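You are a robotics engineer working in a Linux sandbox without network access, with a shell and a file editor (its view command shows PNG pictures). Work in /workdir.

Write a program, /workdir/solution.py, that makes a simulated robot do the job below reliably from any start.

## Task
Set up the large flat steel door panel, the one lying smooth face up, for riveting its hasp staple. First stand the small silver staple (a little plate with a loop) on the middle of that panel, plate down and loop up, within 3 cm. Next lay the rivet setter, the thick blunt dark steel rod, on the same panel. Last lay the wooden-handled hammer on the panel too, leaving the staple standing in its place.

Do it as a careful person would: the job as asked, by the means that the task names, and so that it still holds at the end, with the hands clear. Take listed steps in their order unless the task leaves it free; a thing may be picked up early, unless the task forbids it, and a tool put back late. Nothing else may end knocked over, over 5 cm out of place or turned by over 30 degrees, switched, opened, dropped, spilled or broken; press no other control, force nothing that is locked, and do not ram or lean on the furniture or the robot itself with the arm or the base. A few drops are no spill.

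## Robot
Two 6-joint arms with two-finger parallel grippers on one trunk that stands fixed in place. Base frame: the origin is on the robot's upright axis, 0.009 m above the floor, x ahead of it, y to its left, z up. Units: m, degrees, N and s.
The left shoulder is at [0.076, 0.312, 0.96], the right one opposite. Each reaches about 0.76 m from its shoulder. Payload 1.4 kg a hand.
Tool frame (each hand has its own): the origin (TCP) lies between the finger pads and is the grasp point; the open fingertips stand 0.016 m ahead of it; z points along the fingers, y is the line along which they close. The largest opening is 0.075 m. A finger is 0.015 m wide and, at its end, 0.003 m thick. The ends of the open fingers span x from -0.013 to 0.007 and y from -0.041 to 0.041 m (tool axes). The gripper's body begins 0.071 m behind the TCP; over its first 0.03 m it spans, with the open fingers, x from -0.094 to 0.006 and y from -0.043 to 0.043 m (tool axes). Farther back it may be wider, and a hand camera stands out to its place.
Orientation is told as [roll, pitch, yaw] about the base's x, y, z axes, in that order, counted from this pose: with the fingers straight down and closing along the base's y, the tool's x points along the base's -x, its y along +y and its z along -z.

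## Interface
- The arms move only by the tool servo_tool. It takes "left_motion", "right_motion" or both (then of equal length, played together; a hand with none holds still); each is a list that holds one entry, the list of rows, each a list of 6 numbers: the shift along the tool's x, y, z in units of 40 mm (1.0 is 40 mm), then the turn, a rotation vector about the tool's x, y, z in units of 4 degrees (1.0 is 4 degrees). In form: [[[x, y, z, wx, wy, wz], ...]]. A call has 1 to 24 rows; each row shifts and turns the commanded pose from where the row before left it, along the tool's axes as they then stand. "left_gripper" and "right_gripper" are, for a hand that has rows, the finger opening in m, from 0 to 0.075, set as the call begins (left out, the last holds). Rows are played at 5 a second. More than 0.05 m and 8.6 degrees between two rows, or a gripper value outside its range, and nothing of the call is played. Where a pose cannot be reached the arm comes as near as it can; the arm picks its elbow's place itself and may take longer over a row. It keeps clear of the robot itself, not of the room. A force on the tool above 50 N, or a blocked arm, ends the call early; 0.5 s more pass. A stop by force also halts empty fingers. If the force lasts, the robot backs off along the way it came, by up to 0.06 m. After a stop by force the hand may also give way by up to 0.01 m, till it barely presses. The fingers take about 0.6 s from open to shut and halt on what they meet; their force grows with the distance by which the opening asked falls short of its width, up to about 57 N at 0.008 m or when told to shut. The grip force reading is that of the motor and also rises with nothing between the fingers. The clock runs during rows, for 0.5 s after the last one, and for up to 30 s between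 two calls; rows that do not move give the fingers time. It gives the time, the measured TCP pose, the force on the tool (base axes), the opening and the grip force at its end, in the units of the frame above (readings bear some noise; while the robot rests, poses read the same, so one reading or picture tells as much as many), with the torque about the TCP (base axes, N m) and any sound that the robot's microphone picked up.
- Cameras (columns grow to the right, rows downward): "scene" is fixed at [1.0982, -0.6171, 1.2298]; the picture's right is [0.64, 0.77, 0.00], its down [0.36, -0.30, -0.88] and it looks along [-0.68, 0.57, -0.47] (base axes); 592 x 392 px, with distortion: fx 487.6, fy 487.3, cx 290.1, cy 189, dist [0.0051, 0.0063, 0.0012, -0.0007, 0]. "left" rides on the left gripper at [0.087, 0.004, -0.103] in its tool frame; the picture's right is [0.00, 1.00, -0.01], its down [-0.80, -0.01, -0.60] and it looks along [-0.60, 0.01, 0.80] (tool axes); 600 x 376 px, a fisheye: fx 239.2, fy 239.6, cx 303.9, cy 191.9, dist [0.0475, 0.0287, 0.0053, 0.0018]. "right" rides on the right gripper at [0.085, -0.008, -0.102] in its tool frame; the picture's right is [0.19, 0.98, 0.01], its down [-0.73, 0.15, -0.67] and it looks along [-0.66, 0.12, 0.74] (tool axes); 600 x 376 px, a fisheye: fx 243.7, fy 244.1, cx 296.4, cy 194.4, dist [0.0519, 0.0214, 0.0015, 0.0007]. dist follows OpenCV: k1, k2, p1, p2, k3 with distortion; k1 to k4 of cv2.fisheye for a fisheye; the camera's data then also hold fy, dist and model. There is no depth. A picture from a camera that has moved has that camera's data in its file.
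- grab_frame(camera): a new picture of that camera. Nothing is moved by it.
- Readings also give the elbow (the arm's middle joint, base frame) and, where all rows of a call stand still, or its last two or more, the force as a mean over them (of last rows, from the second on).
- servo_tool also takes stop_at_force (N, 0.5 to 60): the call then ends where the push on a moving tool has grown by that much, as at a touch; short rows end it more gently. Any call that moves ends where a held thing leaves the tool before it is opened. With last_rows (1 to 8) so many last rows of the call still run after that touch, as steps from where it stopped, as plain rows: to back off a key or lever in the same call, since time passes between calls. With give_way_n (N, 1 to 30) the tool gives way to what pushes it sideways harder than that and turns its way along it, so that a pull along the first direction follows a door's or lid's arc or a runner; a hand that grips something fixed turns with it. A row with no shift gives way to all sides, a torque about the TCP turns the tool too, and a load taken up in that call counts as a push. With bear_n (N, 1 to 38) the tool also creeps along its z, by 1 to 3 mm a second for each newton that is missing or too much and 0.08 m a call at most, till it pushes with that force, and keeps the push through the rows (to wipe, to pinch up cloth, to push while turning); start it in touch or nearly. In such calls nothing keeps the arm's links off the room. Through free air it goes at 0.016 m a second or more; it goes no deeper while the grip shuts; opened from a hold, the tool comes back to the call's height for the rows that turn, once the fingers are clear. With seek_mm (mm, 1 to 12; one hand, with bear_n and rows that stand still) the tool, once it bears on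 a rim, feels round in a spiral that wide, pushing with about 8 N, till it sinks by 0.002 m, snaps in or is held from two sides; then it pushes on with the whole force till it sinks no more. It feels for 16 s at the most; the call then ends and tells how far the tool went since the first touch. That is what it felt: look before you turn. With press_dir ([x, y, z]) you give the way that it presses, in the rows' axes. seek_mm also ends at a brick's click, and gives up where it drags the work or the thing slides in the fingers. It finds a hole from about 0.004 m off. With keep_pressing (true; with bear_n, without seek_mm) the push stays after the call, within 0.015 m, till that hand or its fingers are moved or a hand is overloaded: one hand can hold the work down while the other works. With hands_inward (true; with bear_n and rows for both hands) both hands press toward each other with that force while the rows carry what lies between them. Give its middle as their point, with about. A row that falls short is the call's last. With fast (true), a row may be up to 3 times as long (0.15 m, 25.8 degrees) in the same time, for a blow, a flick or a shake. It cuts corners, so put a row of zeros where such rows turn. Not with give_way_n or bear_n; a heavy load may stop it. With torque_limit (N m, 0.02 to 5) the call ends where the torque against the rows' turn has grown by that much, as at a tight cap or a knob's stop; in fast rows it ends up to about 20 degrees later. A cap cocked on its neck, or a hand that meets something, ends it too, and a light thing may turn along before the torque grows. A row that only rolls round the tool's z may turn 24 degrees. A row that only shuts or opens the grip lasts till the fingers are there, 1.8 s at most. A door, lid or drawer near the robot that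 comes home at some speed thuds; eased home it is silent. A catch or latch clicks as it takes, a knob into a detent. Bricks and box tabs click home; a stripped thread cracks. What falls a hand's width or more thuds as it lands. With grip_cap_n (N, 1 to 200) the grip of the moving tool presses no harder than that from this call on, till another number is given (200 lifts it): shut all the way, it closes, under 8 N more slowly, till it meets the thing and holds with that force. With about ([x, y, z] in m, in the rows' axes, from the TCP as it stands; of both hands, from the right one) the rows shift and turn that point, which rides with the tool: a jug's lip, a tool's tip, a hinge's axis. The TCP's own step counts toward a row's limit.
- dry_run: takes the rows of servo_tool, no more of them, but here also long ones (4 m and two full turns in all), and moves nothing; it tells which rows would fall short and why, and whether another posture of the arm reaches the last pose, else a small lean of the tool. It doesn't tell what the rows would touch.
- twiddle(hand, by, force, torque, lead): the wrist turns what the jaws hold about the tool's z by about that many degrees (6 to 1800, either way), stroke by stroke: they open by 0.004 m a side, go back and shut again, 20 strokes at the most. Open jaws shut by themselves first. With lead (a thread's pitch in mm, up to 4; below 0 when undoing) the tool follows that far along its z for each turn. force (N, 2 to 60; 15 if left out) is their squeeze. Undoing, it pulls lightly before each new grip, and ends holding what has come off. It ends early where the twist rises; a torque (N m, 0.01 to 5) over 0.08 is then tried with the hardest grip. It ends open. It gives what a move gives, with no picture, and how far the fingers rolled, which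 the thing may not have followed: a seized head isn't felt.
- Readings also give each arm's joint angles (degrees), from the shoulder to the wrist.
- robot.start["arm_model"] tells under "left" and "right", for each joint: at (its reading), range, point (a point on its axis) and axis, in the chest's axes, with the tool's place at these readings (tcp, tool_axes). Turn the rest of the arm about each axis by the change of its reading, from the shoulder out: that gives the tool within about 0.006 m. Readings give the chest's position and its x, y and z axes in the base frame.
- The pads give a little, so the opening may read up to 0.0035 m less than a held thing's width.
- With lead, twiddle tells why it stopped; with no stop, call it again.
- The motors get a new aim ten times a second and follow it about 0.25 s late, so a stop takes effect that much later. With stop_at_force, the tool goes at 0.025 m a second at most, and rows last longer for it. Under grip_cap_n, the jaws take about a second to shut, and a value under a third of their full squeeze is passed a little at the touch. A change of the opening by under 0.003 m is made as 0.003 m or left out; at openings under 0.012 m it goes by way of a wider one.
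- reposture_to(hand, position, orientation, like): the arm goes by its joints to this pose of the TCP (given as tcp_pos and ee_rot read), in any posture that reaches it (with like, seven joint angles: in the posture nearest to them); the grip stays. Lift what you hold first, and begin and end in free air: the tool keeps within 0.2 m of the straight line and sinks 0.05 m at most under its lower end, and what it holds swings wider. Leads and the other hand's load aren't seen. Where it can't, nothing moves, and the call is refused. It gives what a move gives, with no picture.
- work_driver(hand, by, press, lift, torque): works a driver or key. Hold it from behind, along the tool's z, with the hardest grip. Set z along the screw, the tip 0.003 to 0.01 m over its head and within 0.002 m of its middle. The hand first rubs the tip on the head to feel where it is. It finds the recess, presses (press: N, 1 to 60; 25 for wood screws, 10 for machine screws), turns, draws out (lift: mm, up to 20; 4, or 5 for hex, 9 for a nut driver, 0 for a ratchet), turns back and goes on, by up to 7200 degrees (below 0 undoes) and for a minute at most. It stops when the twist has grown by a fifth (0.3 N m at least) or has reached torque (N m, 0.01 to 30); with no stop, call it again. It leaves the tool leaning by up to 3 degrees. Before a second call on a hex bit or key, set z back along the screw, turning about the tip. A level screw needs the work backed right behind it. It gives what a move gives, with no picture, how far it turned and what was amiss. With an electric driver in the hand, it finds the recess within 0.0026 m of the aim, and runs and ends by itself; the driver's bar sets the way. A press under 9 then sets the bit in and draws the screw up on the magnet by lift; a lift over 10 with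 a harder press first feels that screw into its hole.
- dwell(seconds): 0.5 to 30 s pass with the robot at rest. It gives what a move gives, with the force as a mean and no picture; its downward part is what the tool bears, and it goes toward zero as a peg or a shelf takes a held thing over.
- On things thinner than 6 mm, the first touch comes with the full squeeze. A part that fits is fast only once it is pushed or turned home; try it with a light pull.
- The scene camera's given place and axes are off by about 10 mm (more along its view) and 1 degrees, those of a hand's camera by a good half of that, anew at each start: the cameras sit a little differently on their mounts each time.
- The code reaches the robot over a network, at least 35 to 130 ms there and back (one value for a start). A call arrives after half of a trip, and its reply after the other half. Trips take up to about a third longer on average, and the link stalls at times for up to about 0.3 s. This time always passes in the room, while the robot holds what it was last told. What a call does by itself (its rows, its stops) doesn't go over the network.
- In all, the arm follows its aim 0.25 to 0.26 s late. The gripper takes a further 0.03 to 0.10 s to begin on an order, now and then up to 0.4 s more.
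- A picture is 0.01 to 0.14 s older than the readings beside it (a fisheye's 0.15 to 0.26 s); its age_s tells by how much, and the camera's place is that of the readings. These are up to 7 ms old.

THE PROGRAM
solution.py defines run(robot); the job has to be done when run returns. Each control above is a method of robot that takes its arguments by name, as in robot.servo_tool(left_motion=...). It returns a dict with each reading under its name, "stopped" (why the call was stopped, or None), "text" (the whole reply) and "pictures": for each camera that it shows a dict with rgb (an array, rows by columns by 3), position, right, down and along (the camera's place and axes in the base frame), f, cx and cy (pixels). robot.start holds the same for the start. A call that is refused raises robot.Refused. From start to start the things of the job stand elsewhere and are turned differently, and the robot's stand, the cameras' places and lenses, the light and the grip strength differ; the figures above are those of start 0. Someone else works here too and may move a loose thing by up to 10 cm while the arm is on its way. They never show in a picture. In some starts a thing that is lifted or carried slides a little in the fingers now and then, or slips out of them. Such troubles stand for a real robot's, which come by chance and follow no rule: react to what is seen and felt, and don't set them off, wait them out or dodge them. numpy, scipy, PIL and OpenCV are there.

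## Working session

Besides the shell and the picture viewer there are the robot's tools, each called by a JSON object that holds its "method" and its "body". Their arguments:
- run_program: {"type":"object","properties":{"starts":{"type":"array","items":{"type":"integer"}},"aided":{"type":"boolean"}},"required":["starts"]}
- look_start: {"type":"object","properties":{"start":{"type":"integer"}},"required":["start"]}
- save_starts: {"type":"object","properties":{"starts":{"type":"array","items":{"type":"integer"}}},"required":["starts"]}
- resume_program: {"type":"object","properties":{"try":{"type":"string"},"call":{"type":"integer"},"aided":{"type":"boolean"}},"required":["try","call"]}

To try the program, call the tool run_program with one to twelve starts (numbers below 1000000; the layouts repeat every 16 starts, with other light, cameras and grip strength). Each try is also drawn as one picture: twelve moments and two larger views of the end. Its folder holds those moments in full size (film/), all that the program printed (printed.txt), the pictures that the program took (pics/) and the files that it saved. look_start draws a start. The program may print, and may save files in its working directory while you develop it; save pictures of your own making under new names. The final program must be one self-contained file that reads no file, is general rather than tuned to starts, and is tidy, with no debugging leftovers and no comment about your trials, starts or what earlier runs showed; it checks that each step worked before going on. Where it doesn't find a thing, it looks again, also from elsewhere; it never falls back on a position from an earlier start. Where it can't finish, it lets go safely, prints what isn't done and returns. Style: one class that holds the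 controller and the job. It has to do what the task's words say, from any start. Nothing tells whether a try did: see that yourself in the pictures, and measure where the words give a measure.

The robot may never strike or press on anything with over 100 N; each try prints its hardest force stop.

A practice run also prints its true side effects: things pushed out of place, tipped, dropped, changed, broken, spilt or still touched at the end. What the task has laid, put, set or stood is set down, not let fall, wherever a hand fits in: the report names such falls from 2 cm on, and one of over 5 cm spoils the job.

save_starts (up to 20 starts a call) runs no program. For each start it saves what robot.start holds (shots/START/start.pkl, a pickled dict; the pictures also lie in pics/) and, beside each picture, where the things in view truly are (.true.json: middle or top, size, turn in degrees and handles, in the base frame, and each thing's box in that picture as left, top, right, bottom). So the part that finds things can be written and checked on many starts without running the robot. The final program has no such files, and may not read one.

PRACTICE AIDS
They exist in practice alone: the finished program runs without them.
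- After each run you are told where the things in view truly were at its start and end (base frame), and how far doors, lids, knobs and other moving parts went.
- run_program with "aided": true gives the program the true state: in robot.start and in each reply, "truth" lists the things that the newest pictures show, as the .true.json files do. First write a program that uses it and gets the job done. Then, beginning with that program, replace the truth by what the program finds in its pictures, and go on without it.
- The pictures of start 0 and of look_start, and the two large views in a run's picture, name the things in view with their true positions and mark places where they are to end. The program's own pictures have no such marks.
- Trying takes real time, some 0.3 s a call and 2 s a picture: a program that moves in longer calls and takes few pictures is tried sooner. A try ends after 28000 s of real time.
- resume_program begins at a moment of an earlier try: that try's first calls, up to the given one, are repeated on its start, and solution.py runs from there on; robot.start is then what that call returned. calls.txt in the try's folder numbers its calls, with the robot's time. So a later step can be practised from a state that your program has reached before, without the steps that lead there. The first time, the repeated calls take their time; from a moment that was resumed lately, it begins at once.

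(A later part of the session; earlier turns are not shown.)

```bash
cd /workdir; ls runs | tail -15; for s in 245 251 253; do echo == $s; grep -E "LOCATED|PLAN|TAKEN|LOST|!!|settled|shift|ASTRAY" runs/025_start$s/trace.txt | cut -c1-200; done; cat runs/025_start253/printed.txt | tail -20
```

```text
023_start246
023_start247
024_start244
025_start245
025_start248
025_start249
025_start250
025_start251
025_start252
025_start253
025_start254
025_start255
025_start260
025_start261
025_start262
== 245
  31.6 LOCATED hammer [ 0.601 -0.464  0.801] yaw 19 L 0.55  mid 0.389 margin -0.239
  31.6 PLAN hammer right cost 3.9 rise 0.053 [  0.565  -0.476   0.82    0.    -38.     19.   ] [  0.569  -0.198   0.852   0.    -38.     17.793] gap 0.017
  44.2 LOCATED setter [0.61  0.302 0.802] yaw 170 L 0.55  mid 0.389 margin -0.130
  44.2 PLAN setter left cost 1.6 rise 0.046 [  0.606   0.303   0.823   0.    -23.    -10.312] [  0.557   0.099   0.855   0.    -23.    -12.052] gap 0.079
  53.8 LOCATED staple [0.52  0.404 0.802] yaw 8 L 0.89  mid 0.485 margin -0.228
  53.8 PLAN staple left cost 1.1 rise 0.046 [  0.513   0.403   0.825   0.    -32.      7.5  ] [  0.528  -0.07    0.856   0.    -32.    -38.322] gap 0.063
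  62.8 LOCATED staple [0.52  0.404 0.802] yaw 8 L 0.87  mid 0.484 margin -0.228
  62.8 PLAN staple left cost 1.1 rise 0.046 [  0.513   0.403   0.825   0.    -32.      7.5  ] [  0.528  -0.069   0.856   0.    -32.    -38.295] gap 0.063
  65.3     shift None shows True steep 0.66 staple [0.527 0.394 0.802] yaw 38 L 0.17
  65.3       NOT TAKEN off [ 2.3 -0.4 45.2  0.1  0.5  0.1] lag [ 2.2 -0.1 -3.6] w 0.026 load 0.0 F 4
  74.3 LOCATED staple [0.601 0.462 0.801] yaw 0 L 0.80  mid 0.545 margin -0.301
  74.3 PLAN staple left cost 1.5 rise 0.047 [  0.592   0.462   0.823   0.    -44.      0.   ] [  0.525  -0.069   0.854   0.    -44.    -38.44 ] gap 0.032
  77.0     shift [-2.6  1.4  0. ] shows True steep 0.63 staple [0.597 0.463 0.801] yaw 0 L 0.81
  80.0       settled4 off [ 0.4 -0.4  0.4  0.  -0.2 -0.2] lag [ 2.8 -1.2  7.3] w 0.0263 load 0.0 F 2
  81.1       settled3 off [ 0.4  0.1 -0.3 -0.1 -0.1 -0.1] lag [ 3.1 -1.   7. ] w 0.0263 load 0.0 F 3
  82.3       settled2 off [ 0.8  0.   0.5 -0.1 -0.2 -0.1] lag [ 3.9 -0.9  7.5] w 0.0263 load 0.0 F 2
  83.8       TAKEN off [ 1.2 -0.5  0.   0.  -0.2 -0.2] lag [ 0.4 -0.5  0.4] w 0.0011 load 0.0 F 1
 125.7 LOCATED staple [ 0.537 -0.083  0.833] yaw 135 L 0.68 IN PLACE mid 0.004 margin 0.144
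 133.1 LOCATED setter [0.611 0.303 0.802] yaw 170 L 0.57  mid 0.390 margin -0.131
 133.1 PLAN setter left cost 1.6 rise 0.046 [  0.606   0.303   0.823   0.    -23.    -10.312] [  0.556   0.098   0.854   0.    -23.    -12.123] gap 0.080
 136.3     shift [9.6 0.  0. ] shows True steep 0.71 setter [0.62  0.303 0.802] yaw 170 L 0.51
 138.5       settled4 off [ 2.4 -0.1  1.9 -0.1 -0.5  0.1] lag [ 2.  -1.2  7.4] w 0.0521 load 0.0 F 4
 139.9       settled3 off [ 1.  -1.   0.1 -0.1 -0.4 -0.3] lag [ 2.9 -2.1  7.6] w 0.0521 load 0.0 F 7
 141.1       settled2 off [-0.8 -0.1 -0.6 -0.3  0.4  0.1] lag [ 2.  -2.2  7.1] w 0.0521 load 0.0 F 1
 142.6       TAKEN off [-1.8 -1.1  0.  -0.3  0.7 -0.1] lag [-1.  -1.  -3.3] w 0.0263 load 0.0 F 7
 167.6 LOCATED setter [0.55  0.098 0.832] yaw 162 L 0.66 IN PLACE mid 0.180 margin 0.079
 174.6 LOCATED hammer [ 0.601 -0.462  0.801] yaw 18 L 0.56  mid 0.387 margin -0.236
 174.6 PLAN hammer right cost 3.9 rise 0.053 [  0.565  -0.474   0.821   0.    -38.     18.5  ] [  0.579  -0.2     0.852   0.    -38.     17.906] gap 0.017
 179.3     shift [-1.7 -7.7  0. ] shows True steep 0.61 hammer [ 0.597 -0.47   0.801] yaw 16 L 0.41
 182.2       settled4 off [-0.2  0.8  0.4 -0.3  0.1  0.2] lag [-1.8  1.1 -6.8] w 0.0521 load 0.0 F 4
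 185.2       settled3 off [ 1.8  0.3  1.2 -0.1 -0.3  0.2] lag [-0.7 -0.2  5.5] w 0.0521 load 0.0 F 9
 190.2       settled2 off [-0.9 -0.4 -2.4  0.1  0.3 -0.1] lag [-0.9 -2.3 -0.1] w 0.0521 load 0.0 F 1
 191.7       TAKEN off [-1.2 -0.7  0.   0.2  0.4 -0.4] lag [-0.3 -0.3  0. ] w 0.0221 load 0.0 F 1
 219.8 LOCATED hammer [ 0.617 -0.187  0.831] yaw 18 L 0.53 IN PLACE mid 0.131 margin 0.037
 222.2 LOCATED staple [ 0.538 -0.084  0.831] yaw 135 L 0.75 IN PLACE mid 0.005 margin 0.145
 230.2 LOCATED setter [0.548 0.099 0.831] yaw 168 L 0.65 IN PLACE mid 0.179 margin 0.082
 237.6 LOCATED hammer [ 0.615 -0.187  0.831] yaw 18 L 0.51 IN PLACE mid 0.131 margin 0.033
== 251
  32.4 LOCATED hammer [ 0.56  -0.394  0.821] yaw 22 L 0.58  mid 0.379 margin -0.201
  32.4 PLAN hammer right cost 4.0 rise 0.054 [  0.524  -0.408   0.84    0.    -38.     21.5  ] [  0.543  -0.172   0.872   0.    -38.    -42.606] gap 0.014
  45.2 LOCATED setter [0.537 0.339 0.821] yaw 172 L 0.67  mid 0.360 margin -0.101
  45.2 PLAN setter left cost 1.1 rise 0.047 [ 0.534  0.339  0.841  0.    -8.    -7.5  ] [  0.531   0.162   0.873   0.     -8.    -12.561] gap 0.048
  55.0 LOCATED staple [0.453 0.443 0.82 ] yaw 98 L 0.88  mid 0.469 margin -0.217
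  55.0 PLAN staple left cost 1.5 rise 0.047 [  0.453   0.438   0.843   0.    -23.     97.5  ] [  0.502  -0.014   0.875   0.    -23.    -35.375] gap 0.061
  64.3 LOCATED staple [0.453 0.443 0.82 ] yaw 98 L 0.90  mid 0.468 margin -0.217
  64.3 PLAN staple left cost 1.5 rise 0.047 [  0.453   0.438   0.843   0.    -23.     97.5  ] [  0.501  -0.013   0.875   0.    -23.    -35.351] gap 0.061
  70.5     shift None shows True steep 0.72 staple [0.444 0.437 0.82 ] yaw 52 L 0.18
  70.5       NOT TAKEN off [ 0.6  0.5 52.8 -0.6  0.1 -0. ] lag [0.8 0.7 6.4] w 0.0263 load 0.0 F 1
  81.8 LOCATED staple [0.501 0.499 0.82 ] yaw 98 L 0.76  mid 0.522 margin -0.272
  81.8 PLAN staple left cost 1.7 rise 0.047 [  0.501   0.496   0.843   0.    -11.     97.5  ] [  0.499  -0.013   0.876   0.    -21.    -35.48 ] gap 0.073
  87.5     shift [0.7 0.  0. ] shows True steep 0.79 staple [0.501 0.499 0.82 ] yaw 98 L 0.89
  90.1       settled4 off [-0.3 -1.  -0.8 -0.  -0.   0. ] lag [-0.5 -2.8 -5.8] w 0.0263 load 0.0 F 7
  92.3       settled3 off [-0.3 -0.   2.7 -0.2 -0.   0. ] lag [-0.1 -2.2  0.2] w 0.0263 load 0.0 F 0
  94.6       settled2 off [ 0.6  0.5  1.4 -0.1 -0.   0.2] lag [ 1.1 -1.   5.8] w 0.0263 load 0.0 F 3
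  96.3       TAKEN off [ 1.4  0.3  0.  -0.3 -0.   0.1] lag [ 0.9 -0.2  0.1] w 0.0015 load 0.0 F 3
 137.9 LOCATED staple [ 0.505 -0.022  0.852] yaw 142 L 0.79 IN PLACE mid 0.006 margin 0.147
 145.5 LOCATED setter [0.536 0.34  0.82 ] yaw 172 L 0.66  mid 0.360 margin -0.101
 145.5 PLAN setter left cost 1.1 rise 0.047 [ 0.533  0.34   0.841  0.    -8.    -7.5  ] [  0.53    0.163   0.873   0.     -8.    -12.565] gap 0.048
 147.9     shift [0.  1.2 0. ] shows True steep 0.83 setter [0.536 0.341 0.82 ] yaw 172 L 0.60
 149.4       settled4 off [-0.5 -1.5  2.1  0.3 -0.1  0.2] lag [-0.2 -1.6  2.4] w 0.0522 load 0.0 F 3
 151.8       settled3 off [ 0.5  0.4  1.1 -0.3 -0.4 -0.2] lag [ 1.6 -1.4  7.1] w 0.0522 load 0.0 F 1
 153.1       settled2 off [ 0.7  0.4  0.8 -0.2 -0.2 -0.3] lag [ 2.3 -1.   7.9] w 0.0522 load 0.0 F 1
 154.7       TAKEN off [ 0.6  0.1  0.  -0.1 -0.1 -0.2] lag [-0.1 -0.3 -0.2] w 0.0263 load 0.0 F 2
 176.9 LOCATED setter [0.526 0.162 0.852] yaw 165 L 0.64 IN PLACE mid 0.181 margin 0.073
 183.6 LOCATED hammer [ 0.561 -0.393  0.82 ] yaw 22 L 0.58  mid 0.378 margin -0.201
 183.6 PLAN hammer right cost 4.1 rise 0.053 [  0.525  -0.407   0.84    0.    -38.     21.5  ] [  0.581  -0.126   0.871   0.    -38.     32.464] gap 0.014
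 188.5     shift [-3.6 -6.2  0. ] shows True steep 0.61 hammer [ 0.555 -0.4    0.82 ] yaw 20 L 0.44
 191.6       settled4 off [-0.3  0.7 -1.6  0.2  0.1 -0.2] lag [-1.3  1.2 -6.5] w 0.0514 load 0.0 F 5
 194.7       settled3 off [ 0.4 -0.6 -0.1 -0.5  0.1  0.3] lag [-2.7  0.1  1.4] w 0.0514 load 0.0 F 5
 196.9       settled2 off [ 0.5  0.6 -0.1 -0.1  0.1 -0.3] lag [ 1.9 -1.4  6. ] w 0.0514 load 0.0 F 2
 198.6       TAKEN off [-0.1  1.3  0.   0.3  0.1 -0.5] lag [-0.6  0.8 -0.1] w 0.0222 load 0.0 F 1
 229.0 LOCATED hammer [ 0.614 -0.105  0.851] yaw 30 L 0.47 IN PLACE mid 0.134 margin 0.032
 231.6 LOCATED staple [ 0.507 -0.023  0.851] yaw 142 L 0.84 IN PLACE mid 0.007 margin 0.148
 239.6 LOCATED setter [0.525 0.161 0.851] yaw 165 L 0.62 IN PLACE mid 0.180 margin 0.073
 247.0 LOCATED hammer [ 0.614 -0.105  0.851] yaw 32 L 0.47 IN PLACE mid 0.134 margin 0.036
== 253
  32.8 LOCATED hammer [ 0.617 -0.31   0.739] yaw 12 L 0.59  mid 0.373 margin -0.165
  32.8 PLAN hammer right cost 3.5 rise 0.047 [  0.582  -0.318   0.758   0.    -41.     12.   ] [  0.569  -0.083   0.787   0.    -41.    -39.126] gap 0.012
  45.6 LOCATED setter [0.561 0.369 0.739] yaw 172 L 0.72  mid 0.320 margin -0.085
  45.6 PLAN setter left cost 1.0 rise 0.043 [ 0.558  0.369  0.759  0.    -8.    -7.5  ] [ 0.564  0.217  0.788  0.    -8.    -9.076] gap 0.034
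  54.3 LOCATED staple [0.5   0.421 0.74 ] yaw 52 L 0.90  mid 0.372 margin -0.155
  54.3 PLAN staple left cost 0.5 rise 0.043 [  0.498   0.418   0.763   0.    -11.     52.5  ] [  0.515   0.056   0.791   0.    -11.    -28.183] gap 0.025
  62.1 LOCATED staple [0.502 0.425 0.74 ] yaw 52 L 0.91  mid 0.373 margin -0.156
  62.1 PLAN staple left cost 0.5 rise 0.043 [  0.499   0.422   0.763   0.    -11.     52.5  ] [  0.519   0.059   0.791   0.    -11.    -27.691] gap 0.028
  66.1     shift [-4.2 -4.2  0. ] shows True steep 0.84 staple [0.497 0.421 0.74 ] yaw 52 L 0.92
  68.5       settled4 off [-0.5 -0.1 -1.2  0.2  0.1  0. ] lag [3.4 0.7 5.4] w 0.0261 load 0.0 F 2
  69.6       settled3 off [0.1 0.  1.4 0.2 0.1 0. ] lag [3.7 0.8 6.9] w 0.0261 load 0.0 F 2
  70.8       settled2 off [ 0.1  0.1 -0.3 -0.1 -0.1  0.2] lag [4.1 1.  6.7] w 0.0261 load 0.0 F 2
  72.3       TAKEN off [-0.1 -0.1  0.  -0.1 -0.   0.2] lag [-0.2 -0.2  0.4] w 0.0012 load 0.0 F 4
 100.3 LOCATED staple [0.53  0.062 0.768] yaw 150 L 0.87 IN PLACE mid 0.013 margin 0.122
 103.9 LOCATED setter [0.557 0.367 0.74 ] yaw 172 L 0.71  mid 0.319 margin -0.085
 103.9 PLAN setter left cost 1.0 rise 0.043 [ 0.554  0.367  0.761  0.    -8.    -7.5  ] [ 0.558  0.216  0.789  0.    -8.    -8.467] gap 0.033
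 107.3     shift [-1.2  0.   0. ] shows True steep 0.86 setter [0.555 0.367 0.74 ] yaw 172 L 0.66
 109.8       settled4 off [ 0.1  0.8 -0.1  0.1 -0.2  0. ] lag [ 2.3 -1.1  6.4] w 0.0519 load 0.0 F 6
 110.9       settled3 off [-1.3  0.6 -1.6 -0.1  0.4  0. ] lag [ 1.2 -0.4  4.9] w 0.0519 load 0.0 F 2
 112.1       settled2 off [-0.5  0.1 -1.2 -0.   0.   0. ] lag [ 1.  -0.3  3.9] w 0.0519 load 0.0 F 2
 113.6       TAKEN off [-0.4 -0.3  0.   0.1  0.  -0.1] lag [ 0.1 -0.4  0.2] w 0.0237 load 0.0 F 2
 118.9 !! stopped in row 3 (left hand): the held thing left the tool; the commanded pose is now the measured one []
 118.9       LOST off [ 7.8  3.2 11.9  0.3 -1.8 -0. ] lag [0. 0. 0.] w 0.0 load 5.3 F 2
 124.1 LOCATED setter [0.561 0.367 0.742] yaw 0 L 0.71  mid 0.317 margin -0.079
 124.1 PLAN setter left cost 1.0 rise 0.043 [ 0.558  0.367  0.762  0.    -8.     0.   ] [ 0.564  0.218  0.791  0.    -8.     6.436] gap 0.033
 127.1     shift [-4.8  0.   0. ] shows True steep 0.83 setter [0.556 0.367 0.742] yaw 8 L 0.58
 129.6       settled4 off [ 1.4 -0.3  1.   0.1 -0.2 -0. ] lag [ -3.8  -2.1 -12.2] w 0.0516 load 0.0 F 6
 133.8       settled3 off [ 0.  -1.3 -0.9  0.   0.  -0.1] lag [-0.5 -3.5  1.5] w 0.0516 load 0.0 F 14
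 138.8       settled2 off [-3.3  0.3 -2.3 -0.2  0.7  0.2] lag [ -5.9  -1.7 -10.6] w 0.0516 load 0.0 F 9
 140.4       TAKEN off [-3.  -0.8  0.  -0.3  0.7  0.2] lag [ 0.3 -1.2 -1.4] w 0.024 load 0.0 F 0
 162.4 LOCATED setter [0.567 0.213 0.77 ] yaw 5 L 0.65 IN PLACE mid 0.173 margin 0.052
 169.7 LOCATED hammer [ 0.615 -0.308  0.743] yaw 14 L 0.59  mid 0.370 margin -0.163
 169.7 PLAN hammer right cost 3.5 rise 0.047 [  0.58   -0.317   0.762   0.    -41.     13.5  ] [  0.556  -0.084   0.79    0.    -41.    -38.9  ] gap 0.012
 172.9     shift [-3.5 -5.2  0. ] shows True steep 0.57 hammer [ 0.608 -0.314  0.743] yaw 9 L 0.41
 175.0       settled4 off [-1.8  2.1 -2.2  0.3  0.3 -0.5] lag [-1.8  2.1 -2.2] w 0.0519 load 0.0 F 2
 177.8       settled3 off [ 0.   0.7  0.3 -0.  -0.2  0.4] lag [-2.9 -0.9 -1.5] w 0.0519 load 0.0 F 4
 179.9       settled2 off [ 0.7 -0.  -1.  -0.2  0.  -0.2] lag [-4.5  0.1 -2.9] w 0.0519 load 0.0 F 4
 181.4       TAKEN off [ 0.8  0.6  0.   0.1 -0.2 -0.2] lag [0.1 0.7 0.1] w 0.0198 load 0.0 F 2
 189.3 !! stopped in row 4 (right hand): the held thing left the tool; the commanded pose is now the measured one []
 189.3       LOST off [ 41.    1.6  40.2  -1.4 -10.1   1.4] lag [0. 0. 0.] w 0.0 load 8.1 F 1
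 195.5 LOCATED hammer [ 0.631 -0.276  0.741] yaw 2 L 0.53  mid 0.344 margin -0.134
 195.5 PLAN hammer right cost 3.3 rise 0.047 [  0.595  -0.277   0.76    0.    -41.      2.5  ] [  0.558  -0.083   0.788   0.    -41.    -38.83 ] gap 0.012
 198.6     shift [-3.1 -1.1  0. ] shows True steep 0.60 hammer [ 0.626 -0.277  0.741] yaw 1 L 0.42
 200.7       settled4 off [ 1.  -0.1 -1.   0.2  0.2 -0.1] lag [ 0.9 -0.1 -1. ] w 0.0519 load 0.0 F 3
 203.4       settled3 off [ 1.   0.2  0.6 -0.  -0.   0. ] lag [ 2.4 -0.4  5.5] w 0.0519 load 0.0 F 8
 205.6       settled2 off [ 1.4  0.5  1.3 -0.  -0.1  0. ] lag [4.2 0.6 8.8] w 0.0519 load 0.0 F 2
 207.1       TAKEN off [ 2.   1.2  0.   0.2 -0.4  0. ] lag [0.6 0.7 0.6] w 0.0198 load 0.0 F 1
 235.8 LOCATED hammer [ 0.588 -0.107  0.769] yaw 317 L 0.59 IN PLACE mid 0.170 margin 0.043
 244.3 LOCATED staple [0.525 0.06  0.77 ] yaw 150 L 0.88 IN PLACE mid 0.013 margin 0.122
 246.9 LOCATED setter [0.569 0.216 0.77 ] yaw 3 L 0.63 IN PLACE mid 0.174 margin 0.050
 254.7 LOCATED hammer [ 0.586 -0.108  0.77 ] yaw 317 L 0.59 IN PLACE mid 0.171 margin 0.043
```

```bash
cd /workdir; wc dev/main.py; sed -n 1,420p dev/main.py
```

```text
 1194  7678 61993 dev/main.py
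"""Sets up a steel door panel for riveting: the staple on its middle, then the rivet setter and the hammer on it.

Things are found by laying their outlines on the edges in the hand cameras' pictures. The arms' readings are some
degrees off, so each picture is first placed by the panel's outline, and a Kalman filter learns the arms' errors from that.

A pose is [x, y, z, roll, pitch, yaw]. The panel is [x, y, height of its top, yaw, scale]; all sizes grow with that scale.
"""
import re
from contextlib import suppress
from functools import lru_cache
from itertools import product
from types import SimpleNamespace

import cv2
import numpy as np
from scipy import ndimage
from scipy.linalg import block_diag
from scipy.spatial.transform import Rotation

# Geometry

UP = np.array([0.0, 0.0, 1.0])


def wrap(angle, period=360.0):
    return (angle + period / 2) % period - period / 2


def unit(degrees):
    return np.array([np.cos(np.radians(degrees)), np.sin(np.radians(degrees)), 0.0])


def yaw_axes(degrees):
    return np.array([unit(degrees), unit(degrees + 90), UP]).T


def turn_axes(vector):
    return cv2.Rodrigues(np.asarray(vector, float))[0]


def apart(first, second):
    """Distance between two points, seen from above."""
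    return np.linalg.norm(first[:2] - second[:2])


def make_pose(position, lean=0.0, heading=0.0):
    """A pose whose fingers lean away from straight down toward the heading, and close across it."""
    return np.array([*position, 0.0, -lean, heading], float)


def tool_axes(pose):
    return Rotation.from_euler("xyz", pose[3:], degrees=True).as_matrix() * [-1, 1, -1]


def raised(pose, height):
    return pose + [0, 0, height, 0, 0, 0]


def displaced(pose, twist):
    """The pose shifted by twist[:3] and turned about its TCP by the rotation vector twist[3:]."""
    turn = Rotation.from_rotvec(twist[3:]) * Rotation.from_euler("xyz", pose[3:], degrees=True)
    return pose + np.r_[twist[:3], wrap(turn.as_euler("xyz", degrees=True) - pose[3:])]


def motion_row(start, end):
    axes = tool_axes(start)
    turn = Rotation.from_matrix(axes.T @ tool_axes(end)).as_rotvec(degrees=True)
    return np.r_[axes.T @ (end - start)[:3] / 0.04, turn / 4].tolist()


def ball_row(start, end, radius, count):
    return np.c_[np.linspace(start, end, count), np.full(count, radius)]


def in_room(balls, origin, axes, scale=1.0):
    return np.c_[scale * balls[:, :3] @ axes.T + origin, scale * balls[:, 3]]


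def gap_between(first, second):
    return (np.linalg.norm(first[:, None, :3] - second[:, :3], axis=2) - first[:, 3:] - second[:, 3]).min(initial=1.0)


# The arms

HANDS = ("left", "right")
OTHER_HAND = {"left": "right", "right": "left"}
SIDE = {"left": 1, "right": -1}
SHOULDER = {hand: np.array([0.06, 0.3 * SIDE[hand], 0.96]) for hand in HANDS}
WRIST, HAND_CENTRE = np.array([-0.044, 0.0, -0.1663]), np.array([-0.04, 0.0, -0.11])
UPPER_ARM, FOREARM, WRIST_LINK, TIP = 0.264, 0.2522, 0.074, 0.016
STIFFNESS = np.array([80.0, 80.0, 10.0, 10.0])
CAMERA_LEAN = 47  # the lean at which the hand's camera meets a level handle that the fingers hold


def bearing(hand, point):
    reach = point[:2] - SHOULDER[hand][:2]
    return np.degrees(np.arctan2(reach[1], reach[0]))


def posture(hand, pose):
    """The arm's posture for a pose: its joints' places and axes, and the degrees to spare before a limit."""
    axes = tool_axes(pose)
    wrist = pose[:3] + axes @ WRIST
    out, side, _ = yaw_axes(bearing(hand, wrist)).T
    pitch = np.arctan2(axes[:, 2] @ out, axes[2, 2]) % (2 * np.pi)
    shoulder = SHOULDER[hand] + 0.02 * out
    cuff = wrist - WRIST_LINK * (np.sin(pitch) * out + np.cos(pitch) * UP)
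    span = cuff - shoulder
    cosine = (span @ span - UPPER_ARM ** 2 - FOREARM ** 2) / (2 * UPPER_ARM * FOREARM)
    bend = np.arccos(np.clip(cosine, -1, 1))
    swing = np.arctan2(span @ out, span[2]) - np.arctan2(FOREARM * np.sin(bend), UPPER_ARM + FOREARM * np.cos(bend))
    elbow = shoulder + UPPER_ARM * (np.sin(swing) * out + np.cos(swing) * UP)
    hinge = np.sin(pitch) * UP - np.cos(pitch) * out
    roll = np.degrees(np.arctan2(hinge @ axes[:, 1], -hinge @ axes[:, 0]))
    spare = min(101.8 - np.degrees(pitch - swing - bend), (116 - abs(roll)) / 2, (0.995 - cosine) * 70)
    return SimpleNamespace(spare=spare, joints=np.array([shoulder, elbow, cuff, wrist]), axes=np.array([side, side, side, hinge]))


def swings(pose, pivots, hinges):
    """The tool's twist for a radian's turn about each hinge."""
    return np.hstack([np.cross(hinges, pose[:3] - pivots), hinges])


def sag(hand, pose):
    """How the soft joints let the tool sink and tip for each newton that it bears."""
    arm = posture(hand, pose)
    twists = swings(pose, arm.joints, arm.axes)
    return -twists[:, 2] / STIFFNESS @ twists


def within_reach(hand, pose):
    """The pose, with the fingers leant outward as far as the arm needs to take it."""
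    arm = posture(hand, pose)
    while arm.spare < 0.5:
        leant = displaced(pose, np.r_[0, 0, 0, -np.radians(0.7) * arm.axes[0]])
        spare, arm = arm.spare, posture(hand, leant)
        if arm.spare < spare + 0.05:
            break
        pose = leant
    return pose


def tip_drop(lean):
    """How far the lowest corner of the fingertips lies under the TCP."""
    return TIP * np.cos(np.radians(lean)) + 0.006 * np.sin(np.radians(lean))


def hand_bulk(pose, opening, camera):
    """The hand's camera and then its fingers, as balls."""
    balls = [[*camera, 0.012]]
    for back in (0.002, 0.012, 0.024, 0.038, 0.054, 0.072):
        radius = 0.0015 + 0.07 * back + 1.4 * back ** 2
        heel = radius - 0.003 - 0.6 * back - 9 * back ** 2
        for y in (opening / 2 + radius, -opening / 2 - radius):
            balls += list(ball_row((0.007 - radius, y, TIP - back), (heel, y, TIP - back), radius, 4))
    return in_room(np.array(balls), pose[:3], tool_axes(pose))


# Pictures

def to_pixels(view, points):
    """Fisheye projection of points of the base frame."""
    local = (points - view.place) @ view.axes
    radius = np.hypot(local[..., 0], local[..., 1]) + 1e-9
    angle = np.arctan2(radius, local[..., 2])
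    gain = angle * np.polyval([*view.dist[::-1], 1.0], angle ** 2) / radius
    return local[..., :2] * gain[..., None] * view.focal + view.centre


def project_edges(view, points, tangents):
    """Pixels of points on edges, and the edges' normals in the picture."""
    pixels = to_pixels(view, points)
    along = to_pixels(view, points + 1e-3 * tangents) - pixels
    return pixels, along[:, ::-1] * [-1, 1] / np.linalg.norm(along, axis=1, keepdims=True)


def sample(image, pixels):
    flat = np.clip(pixels, -9, 9999).astype(np.float32).reshape(-1, pixels.shape[-2], 2)
    return cv2.remap(image, flat, None, cv2.INTER_LINEAR).reshape(pixels.shape[:-1] + image.shape[2:])


def make_view(hand, picture, pose, opening, mount):
    """A picture with its camera, its tone (light, blue, red) and a mask of what the hand leaves free."""
    rgb = np.asarray(picture["rgb"], np.float32)
    axes = Rotation.from_matrix(np.array([picture[key] for key in ("right", "down", "along")]).T).as_matrix()
    view = SimpleNamespace(hand=hand, pose=pose, opening=opening, place=picture["position"] - tool_axes(pose) @ mount, axes=axes,
                           focal=np.array([picture["f"], picture["fy"]]), dist=np.array(picture["dist"]),
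                           centre=np.array([picture["cx"], picture["cy"]]))
    red, green, blue = cv2.split(np.log(cv2.GaussianBlur(rgb, (0, 0), 0.8) + 12))
    view.tone = cv2.merge([(red + green + blue) / 3, blue - (red + green) / 2, red - green])
    lit = (cv2.GaussianBlur(rgb.max(axis=2), (0, 0), 2) > 12).astype(np.uint8)
    free = cv2.fillConvexPoly(np.zeros_like(lit), cv2.convexHull(cv2.findNonZero(lit)), 1)
    sections = (TIP, -0.003, 0.003), (-0.02, -0.031, 0.010), (-0.056, -0.094, 0.028)
    hulls = [[(x, side * (opening / 2 + y), z) for z, heel, thick in pair for x in (heel, 0.007) for y in (0, thick)]
             for side in (-1, 1) for pair in (sections[:2], sections[1:])]
    across = np.linspace(-1, 1, 5) * max(opening / 2 + 0.03, 0.05)
    hulls.append([(x, y, z) for x in (-0.09, 0.007) for y in across for z in (-0.054, -0.12)])
    for hull in hulls:
        pixels = to_pixels(view, np.array(hull) @ tool_axes(pose).T + pose[:3])
        cv2.fillConvexPoly(free, cv2.convexHull(pixels.round().astype(np.int32)), 0)
    view.free = cv2.erode(free, np.ones((9, 9), np.uint8), borderValue=0).astype(np.float32)
    return view


def shifted(view, error):
    """The view as it is if the hand is off its reading by this twist."""
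    turn, tcp = turn_axes(error[3:]), view.pose[:3]
    return SimpleNamespace(**{**vars(view), "axes": turn @ view.axes, "place": tcp + error[:3] + turn @ (view.place - tcp)})


def ridges(strength, scale):
    """Thin the edge strengths along each profile to their peaks, placed to a fraction of a pixel."""
    before, after = np.roll(strength, 1, axis=1), np.roll(strength, -1, axis=1)
    peak = (strength > before) & (strength >= after) & (strength > 0)
    height = peak * strength ** 2 / (strength ** 2 + scale ** 2)
    shift = np.clip(0.5 * (after - before) / np.maximum(2 * strength - before - after, 1e-6), -0.5, 0.5)
    return (height * (1 - np.abs(shift)) + np.roll(height * np.maximum(shift, 0), 1, axis=1)
            + np.roll(height * np.maximum(-shift, 0), -1, axis=1))


def best_step(response, slopes, mean, cov, tries):
    """The step in an outline's parameters that lays the most of its points on strong edges."""
    reach = response.shape[1] // 2
    offsets, rows, info = np.arange(-reach, reach + 1.0), np.arange(len(response)), np.linalg.inv(cov)
    steps = np.random.default_rng(0).multivariate_normal(mean, cov, tries)
    steps[0] = 0
    outer = (slopes[:, :, None] * slopes[:, None, :]).reshape(len(slopes), -1)

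    def lookup(table):
        at = np.clip(steps @ slopes.T + reach, 0, 2 * reach - 1e-6)
        low = at.astype(int)
        return table[rows, low] * (low + 1 - at) + table[rows, low + 1] * (at - low)

    response = response * (np.abs(offsets) < reach - 1)
    for blur in (5.0, 3.0, 1.8, 1.0) if tries > 1 else (1.5, 1.0):
        kernel = np.exp(-0.5 * ((offsets[:, None] - offsets) / blur) ** 2)
        mass = response @ kernel
        target = (response * offsets) @ kernel / (mass + 1e-9)
        for _ in range(4):
            pull = 0.5 * lookup(mass / (mass + 0.3)) / blur ** 2
            normal = (pull @ outer).reshape(-1, *cov.shape) + info
            steps = np.linalg.solve(normal, ((pull * lookup(target)) @ slopes + info @ mean)[..., None])[..., 0]
    support = lookup(np.minimum(mass, 1))
    gain = 0.5 * np.log1p(support / 0.3).sum(axis=1) - 0.5 * (((steps - mean) @ info) * (steps - mean)).sum(axis=1)
    best = np.argmax(gain)
    return steps[best], np.linalg.inv(normal[best]), support[best], gain[best]


def fit_outline(outline, edges, view, mean, cov, tries):
    """Fit outline(params), which gives pixels and outward normals, to the view under a Gaussian prior."""
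    params = np.array(mean, float)
    nudges = np.diag(np.sqrt(np.diag(cov)) * 1e-3)
    for count, reach in ((tries, 45), (1, 8), (1, 8)):
        pixels, normals = outline(params)
        slopes = np.array([((outline(params + nudge)[0] - pixels) * normals).sum(axis=1) / nudge.sum() for nudge in nudges]).T
        profiles = pixels[:, None] + np.arange(-reach - 1, reach + 2)[:, None] * normals[:, None]
        tone, free = sample(view.tone, profiles), sample(view.free, profiles) > 0.99
        response = edges(tone[:, :-2] - tone[:, 2:]) * (free[:, :-2] & free[:, 2:])
        step, spread, support, gain = best_step(response, slopes, mean - params, cov, count)
        params = params + step
    seen = free[:, reach + 1]
    return SimpleNamespace(params=params, cov=spread, gain=gain, seen=seen.sum(), match=support[seen].sum() / max(seen.sum(), 1))


def finger_outline(view, mount):
    back = np.linspace(0.003, 0.03, 14)
    inner = np.c_[-0.0022 - 0.77 * back, np.full(14, -0.0006), TIP - back][::-1]
    tip = np.c_[np.full(6, 0.006), np.linspace(0.0004, 0.0014, 6), np.full(6, TIP)]
    outer = np.c_[np.full(14, 0.007), 0.0017 + 0.14 * back + 1.45 * back ** 2, TIP - back]
    points, tangents, axes = [], [], tool_axes(view.pose)
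    for side in (-1, 1):
        for edge in (inner, tip, outer):
            points.append((edge + [0, view.opening / 2, 0]) * [1, side, 1] + mount)
            tangents.append(-side * np.gradient(points[-1], axis=0))
    return project_edges(view, np.vstack(points) @ axes.T + view.pose[:3], np.vstack(tangents) @ axes.T)


def find_mount(shot):
    """How far the camera sits off its given place on the hand, by the open fingers in its picture."""
    view = make_view(*shot, np.zeros(3))
    view.free[:] = 1
    along = tool_axes(view.pose).T @ view.axes[:, 2]
    return fit_outline(lambda mount: finger_outline(view, mount), lambda step: ridges(-step[..., 0], 0.08), view,
                       np.zeros(3), 0.004 ** 2 * np.eye(3) + 0.007 ** 2 * np.outer(along, along), 300)


# The panel, and the arms' errors against it

PANEL_HALF = np.array([0.232, 0.147])
PANEL_THICKNESS = 0.028
# The edges of its top as start, end and number of points. The last is the seam beside its lip.
PANEL_EDGES = (((0.2306, 0.1476, -0.0012), (-0.2336, 0.1476, -0.0012), 36),
               ((-0.2336, 0.1476, -0.0012), (-0.2336, -0.1223, -0.0012), 28),
               ((0.2306, -0.1223, -0.0012), (0.2306, 0.1476, -0.0012), 28),
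               ((-0.2455, -0.147, 0), (0.2455, -0.147, 0), 36),
               ((-0.2455, -0.1223, 0), (-0.2455, -0.147, 0), 4),
               ((0.2455, -0.147, 0), (0.2455, -0.1223, 0), 4),
               ((-0.2336, -0.1223, 0), (0.2306, -0.1223, 0), 28))
PANEL_POINTS = np.vstack([np.linspace(start, end, 2 * count + 1)[1::2] for start, end, count in PANEL_EDGES])
PANEL_TANGENTS = np.vstack([[np.subtract(end, start)] * count for start, end, count in PANEL_EDGES])
SEAM = slice(-PANEL_EDGES[-1][2], None)

# What an arm's readings miss, as means and spreads in mm and degrees.
ARM_MEAN, ARM_SPREAD = np.hstack([
    ([2, 0, -1, 0, -0.6, 0], [8, 5, 3, 0.4, 0.6, 0.8]),  # shift and turn of its base
    ([0.3, 0, 0.4, 0, 0], [1, 1.2, 2.7, 2.2, 3]),  # offsets of the joints that follow
    ([0.9, 0.6, 3.3, 11], [0.6, 0.8, 3, 8]),  # their flex for each metre of the hand's lever
    ([0] * 9, [20] * 9),  # warp of its workspace, for each metre
    ([0] * 6, [2, 2, 2, 0.5, 0.5, 0.5]),  # shift and turn in its plane
    ([0, 0, -3.3, 0, 0, 0], [1.2, 1.2, 1.5, 0.4, 0.4, 0.3])])  # shift and turn of its fingers
ERROR_UNITS = np.r_[[1e-3] * 3, [np.pi / 180] * 3]
VIEW_SPREAD = np.array([1.3, 1.5, 1.2, 0.2, 0.2, 0.25]) * ERROR_UNITS


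def panel_middle(panel):
    return panel[:3] + yaw_axes(panel[3]) @ [-0.001, 0.005, 0]


def on_panel_axes(panel, points):
    return ((points - panel[:3]) @ yaw_axes(panel[3]))[..., :2]


def panel_margin(panel, points):
    """How far points lie inside the panel's edge, seen from above."""
    return (PANEL_HALF * panel[4] - np.abs(on_panel_axes(panel, points))).min(axis=-1)


def off_panel(panel, point):
    """The direction that leads away from the panel across its nearest edge."""
    place = on_panel_axes(panel, point)
    nearest = np.argmin(PANEL_HALF * panel[4] - np.abs(place))
    return np.sign(place[nearest]) * yaw_axes(panel[3])[:, nearest]


def surface_height(panel, points):
    return panel[2] - PANEL_THICKNESS * panel[4] * (panel_margin(panel, points) < 0)


def gap_to_panel(panel, balls):
    beyond = np.c_[np.abs(on_panel_axes(panel, balls[:, :3])) - (PANEL_HALF + [0.006, 0]) * panel[4], balls[:, 2] - panel[2]]
    return (np.linalg.norm(np.maximum(beyond, 0), axis=1) + np.minimum(beyond.max(axis=1), 0) - balls[:, 3]).min()


def panel_outline(view, panel):
    axes = yaw_axes(panel[3])
    return project_edges(view, panel[4] * PANEL_POINTS @ axes.T + panel[:3], PANEL_TANGENTS @ axes.T)


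def panel_edges(step):
    """The steel is lighter and bluer than the bench; the seam may show either way."""
    strength = step[..., 0] + 1.5 * step[..., 1]
    strength[SEAM] = np.abs(step[SEAM, :, 0])
    return ridges(strength, 0.06)


def panel_guesses(view, count=2):
    """Rough places for the panel: level rectangles of its shape whose sides lie on edges of steel."""
    cell, level = 0.006, 0.8
    grid = np.arange(-0.6, 0.6, cell)
    found = []
    for yaw in np.arange(0, 180, 6.0):
        ground = [0.55, 0, level] + grid[None, :, None] * unit(yaw) + grid[:, None, None] * unit(yaw + 90)
        pixels = to_pixels(view, ground)
        free = cv2.erode(sample(view.free, pixels), np.ones((3, 3))) > 0.99
        dv, du = np.gradient(sample(view.tone, pixels) @ np.float32([1, 1.5, 0]))
        slope = np.hypot(du, dv) + 1e-6
        rises = [cv2.dilate(np.float32(np.where(free, np.maximum(rise / slope, 0) ** 6 * slope / (slope + 0.05), 0.25)), np.ones(slack))
                 for rise, slack in ((du, (1, 5)), (-du, (1, 5)), (dv, (5, 1)), (-dv, (5, 1)))]
        for height in np.arange(0.68, 0.93, 0.015):
            scale, zoom = height / 0.753, (view.place[2] - level) / (view.place[2] - height)
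            a, b = np.round(np.array([0.232, 0.14]) * scale * zoom / cell).astype(int)
            score = sum(np.sqrt(np.abs(ndimage.shift(cv2.blur(rise, box), shift, order=0))) for rise, box, shift in
                        zip(rises, [(1, 2 * b)] * 2 + [(2 * a, 1)] * 2, [(0, a), (0, -a), (b, 0), (-b, 0)]))
            spot = ground[np.unravel_index(np.argmax(score), score.shape)]
            found.append((score.max(), np.r_[view.place + (spot - view.place) / zoom, yaw, scale]))
    guesses = []
    for _, guess in sorted(found, key=lambda entry: -entry[0]):
        if len(guesses) < count and all(np.linalg.norm((guess - other)[:3]) > 0.05 or abs(wrap(guess[3] - other[3], 180)) > 13
                                        for other in guesses):
            guesses.append(guess)
    return [guess + [0, 0, 0, flip, 0] for guess in guesses for flip in (0, -180)]


def new_belief(panel):
    """Mean and covariance of the panel and both arms' errors. A larger workplace is also a higher one."""
    cov = np.diag(np.r_[0.04, 0.04, 0.02, 5, 0.03, ARM_SPREAD, ARM_SPREAD] ** 2)
    larger = np.zeros(len(cov))
    larger[[2, 4]] = 0.03, 0.04
    return np.r_[panel, ARM_MEAN, ARM_MEAN], cov + np.outer(larger, larger)


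def error_basis(hand, pose):
    """The matrix that gives a hand's error at this pose from a belief's mean."""
    arm, axes = posture(hand, pose), tool_axes(pose)
    shifts, plane = np.eye(3, 6) * ERROR_UNITS, yaw_axes(bearing(hand, arm.joints[3]))
    turns = np.radians(swings(pose, [*[SHOULDER[hand]] * 3, *arm.joints, arm.joints[3]], [*np.eye(3), *arm.axes, axes[:, 2]]))
    levers = -swings(pose[:3] + axes @ HAND_CENTRE, arm.joints, arm.axes)[:, 2:3]
    warps = np.kron((pose[:3] - SHOULDER[hand] - [0.4, 0, -0.05])[:, None], shifts)
    own = np.vstack([shifts, turns, levers * turns[3:7], warps, *(block_diag(f, f).T * ERROR_UNITS for f in (plane, axes))]).T
    return np.hstack([np.zeros((6, 5)), own * (hand == "left"), own * (hand == "right")])


def register(belief, view):
    """Place a view by the panel's edges. Gives the new belief and the view, astray if the edges are not where they should be."""
    mean, cov = belief
    pick = np.vstack([np.eye(5, len(mean)), error_basis(view.hand, view.pose)])
    expected, doubt = pick @ mean, pick @ cov @ pick.T + np.diag(np.r_[np.zeros(5), VIEW_SPREAD] ** 2)
    fit = fit_outline(lambda params: panel_outline(shifted(view, params[5:]), params[:5]), panel_edges, view, expected, doubt, 200)
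    seen = fit.seen if view.place[2] - mean[2] > 0.06 else 0
    found = seen >= 32 and fit.match > 0.72
    view = shifted(view, (fit.params if found else expected)[5:])
    view.gain, view.astray = fit.gain * found, seen >= 45 and fit.match < 0.63
    if found:
        gain = cov @ pick.T @ np.linalg.inv(doubt)
        belief = mean + gain @ (fit.params - expected), cov - gain @ (doubt - fit.cov) @ gain.T
    return belief, view


def register_all(panel, views):
    """How well the views bear out a guess at the panel, and the belief that they lead to."""
```

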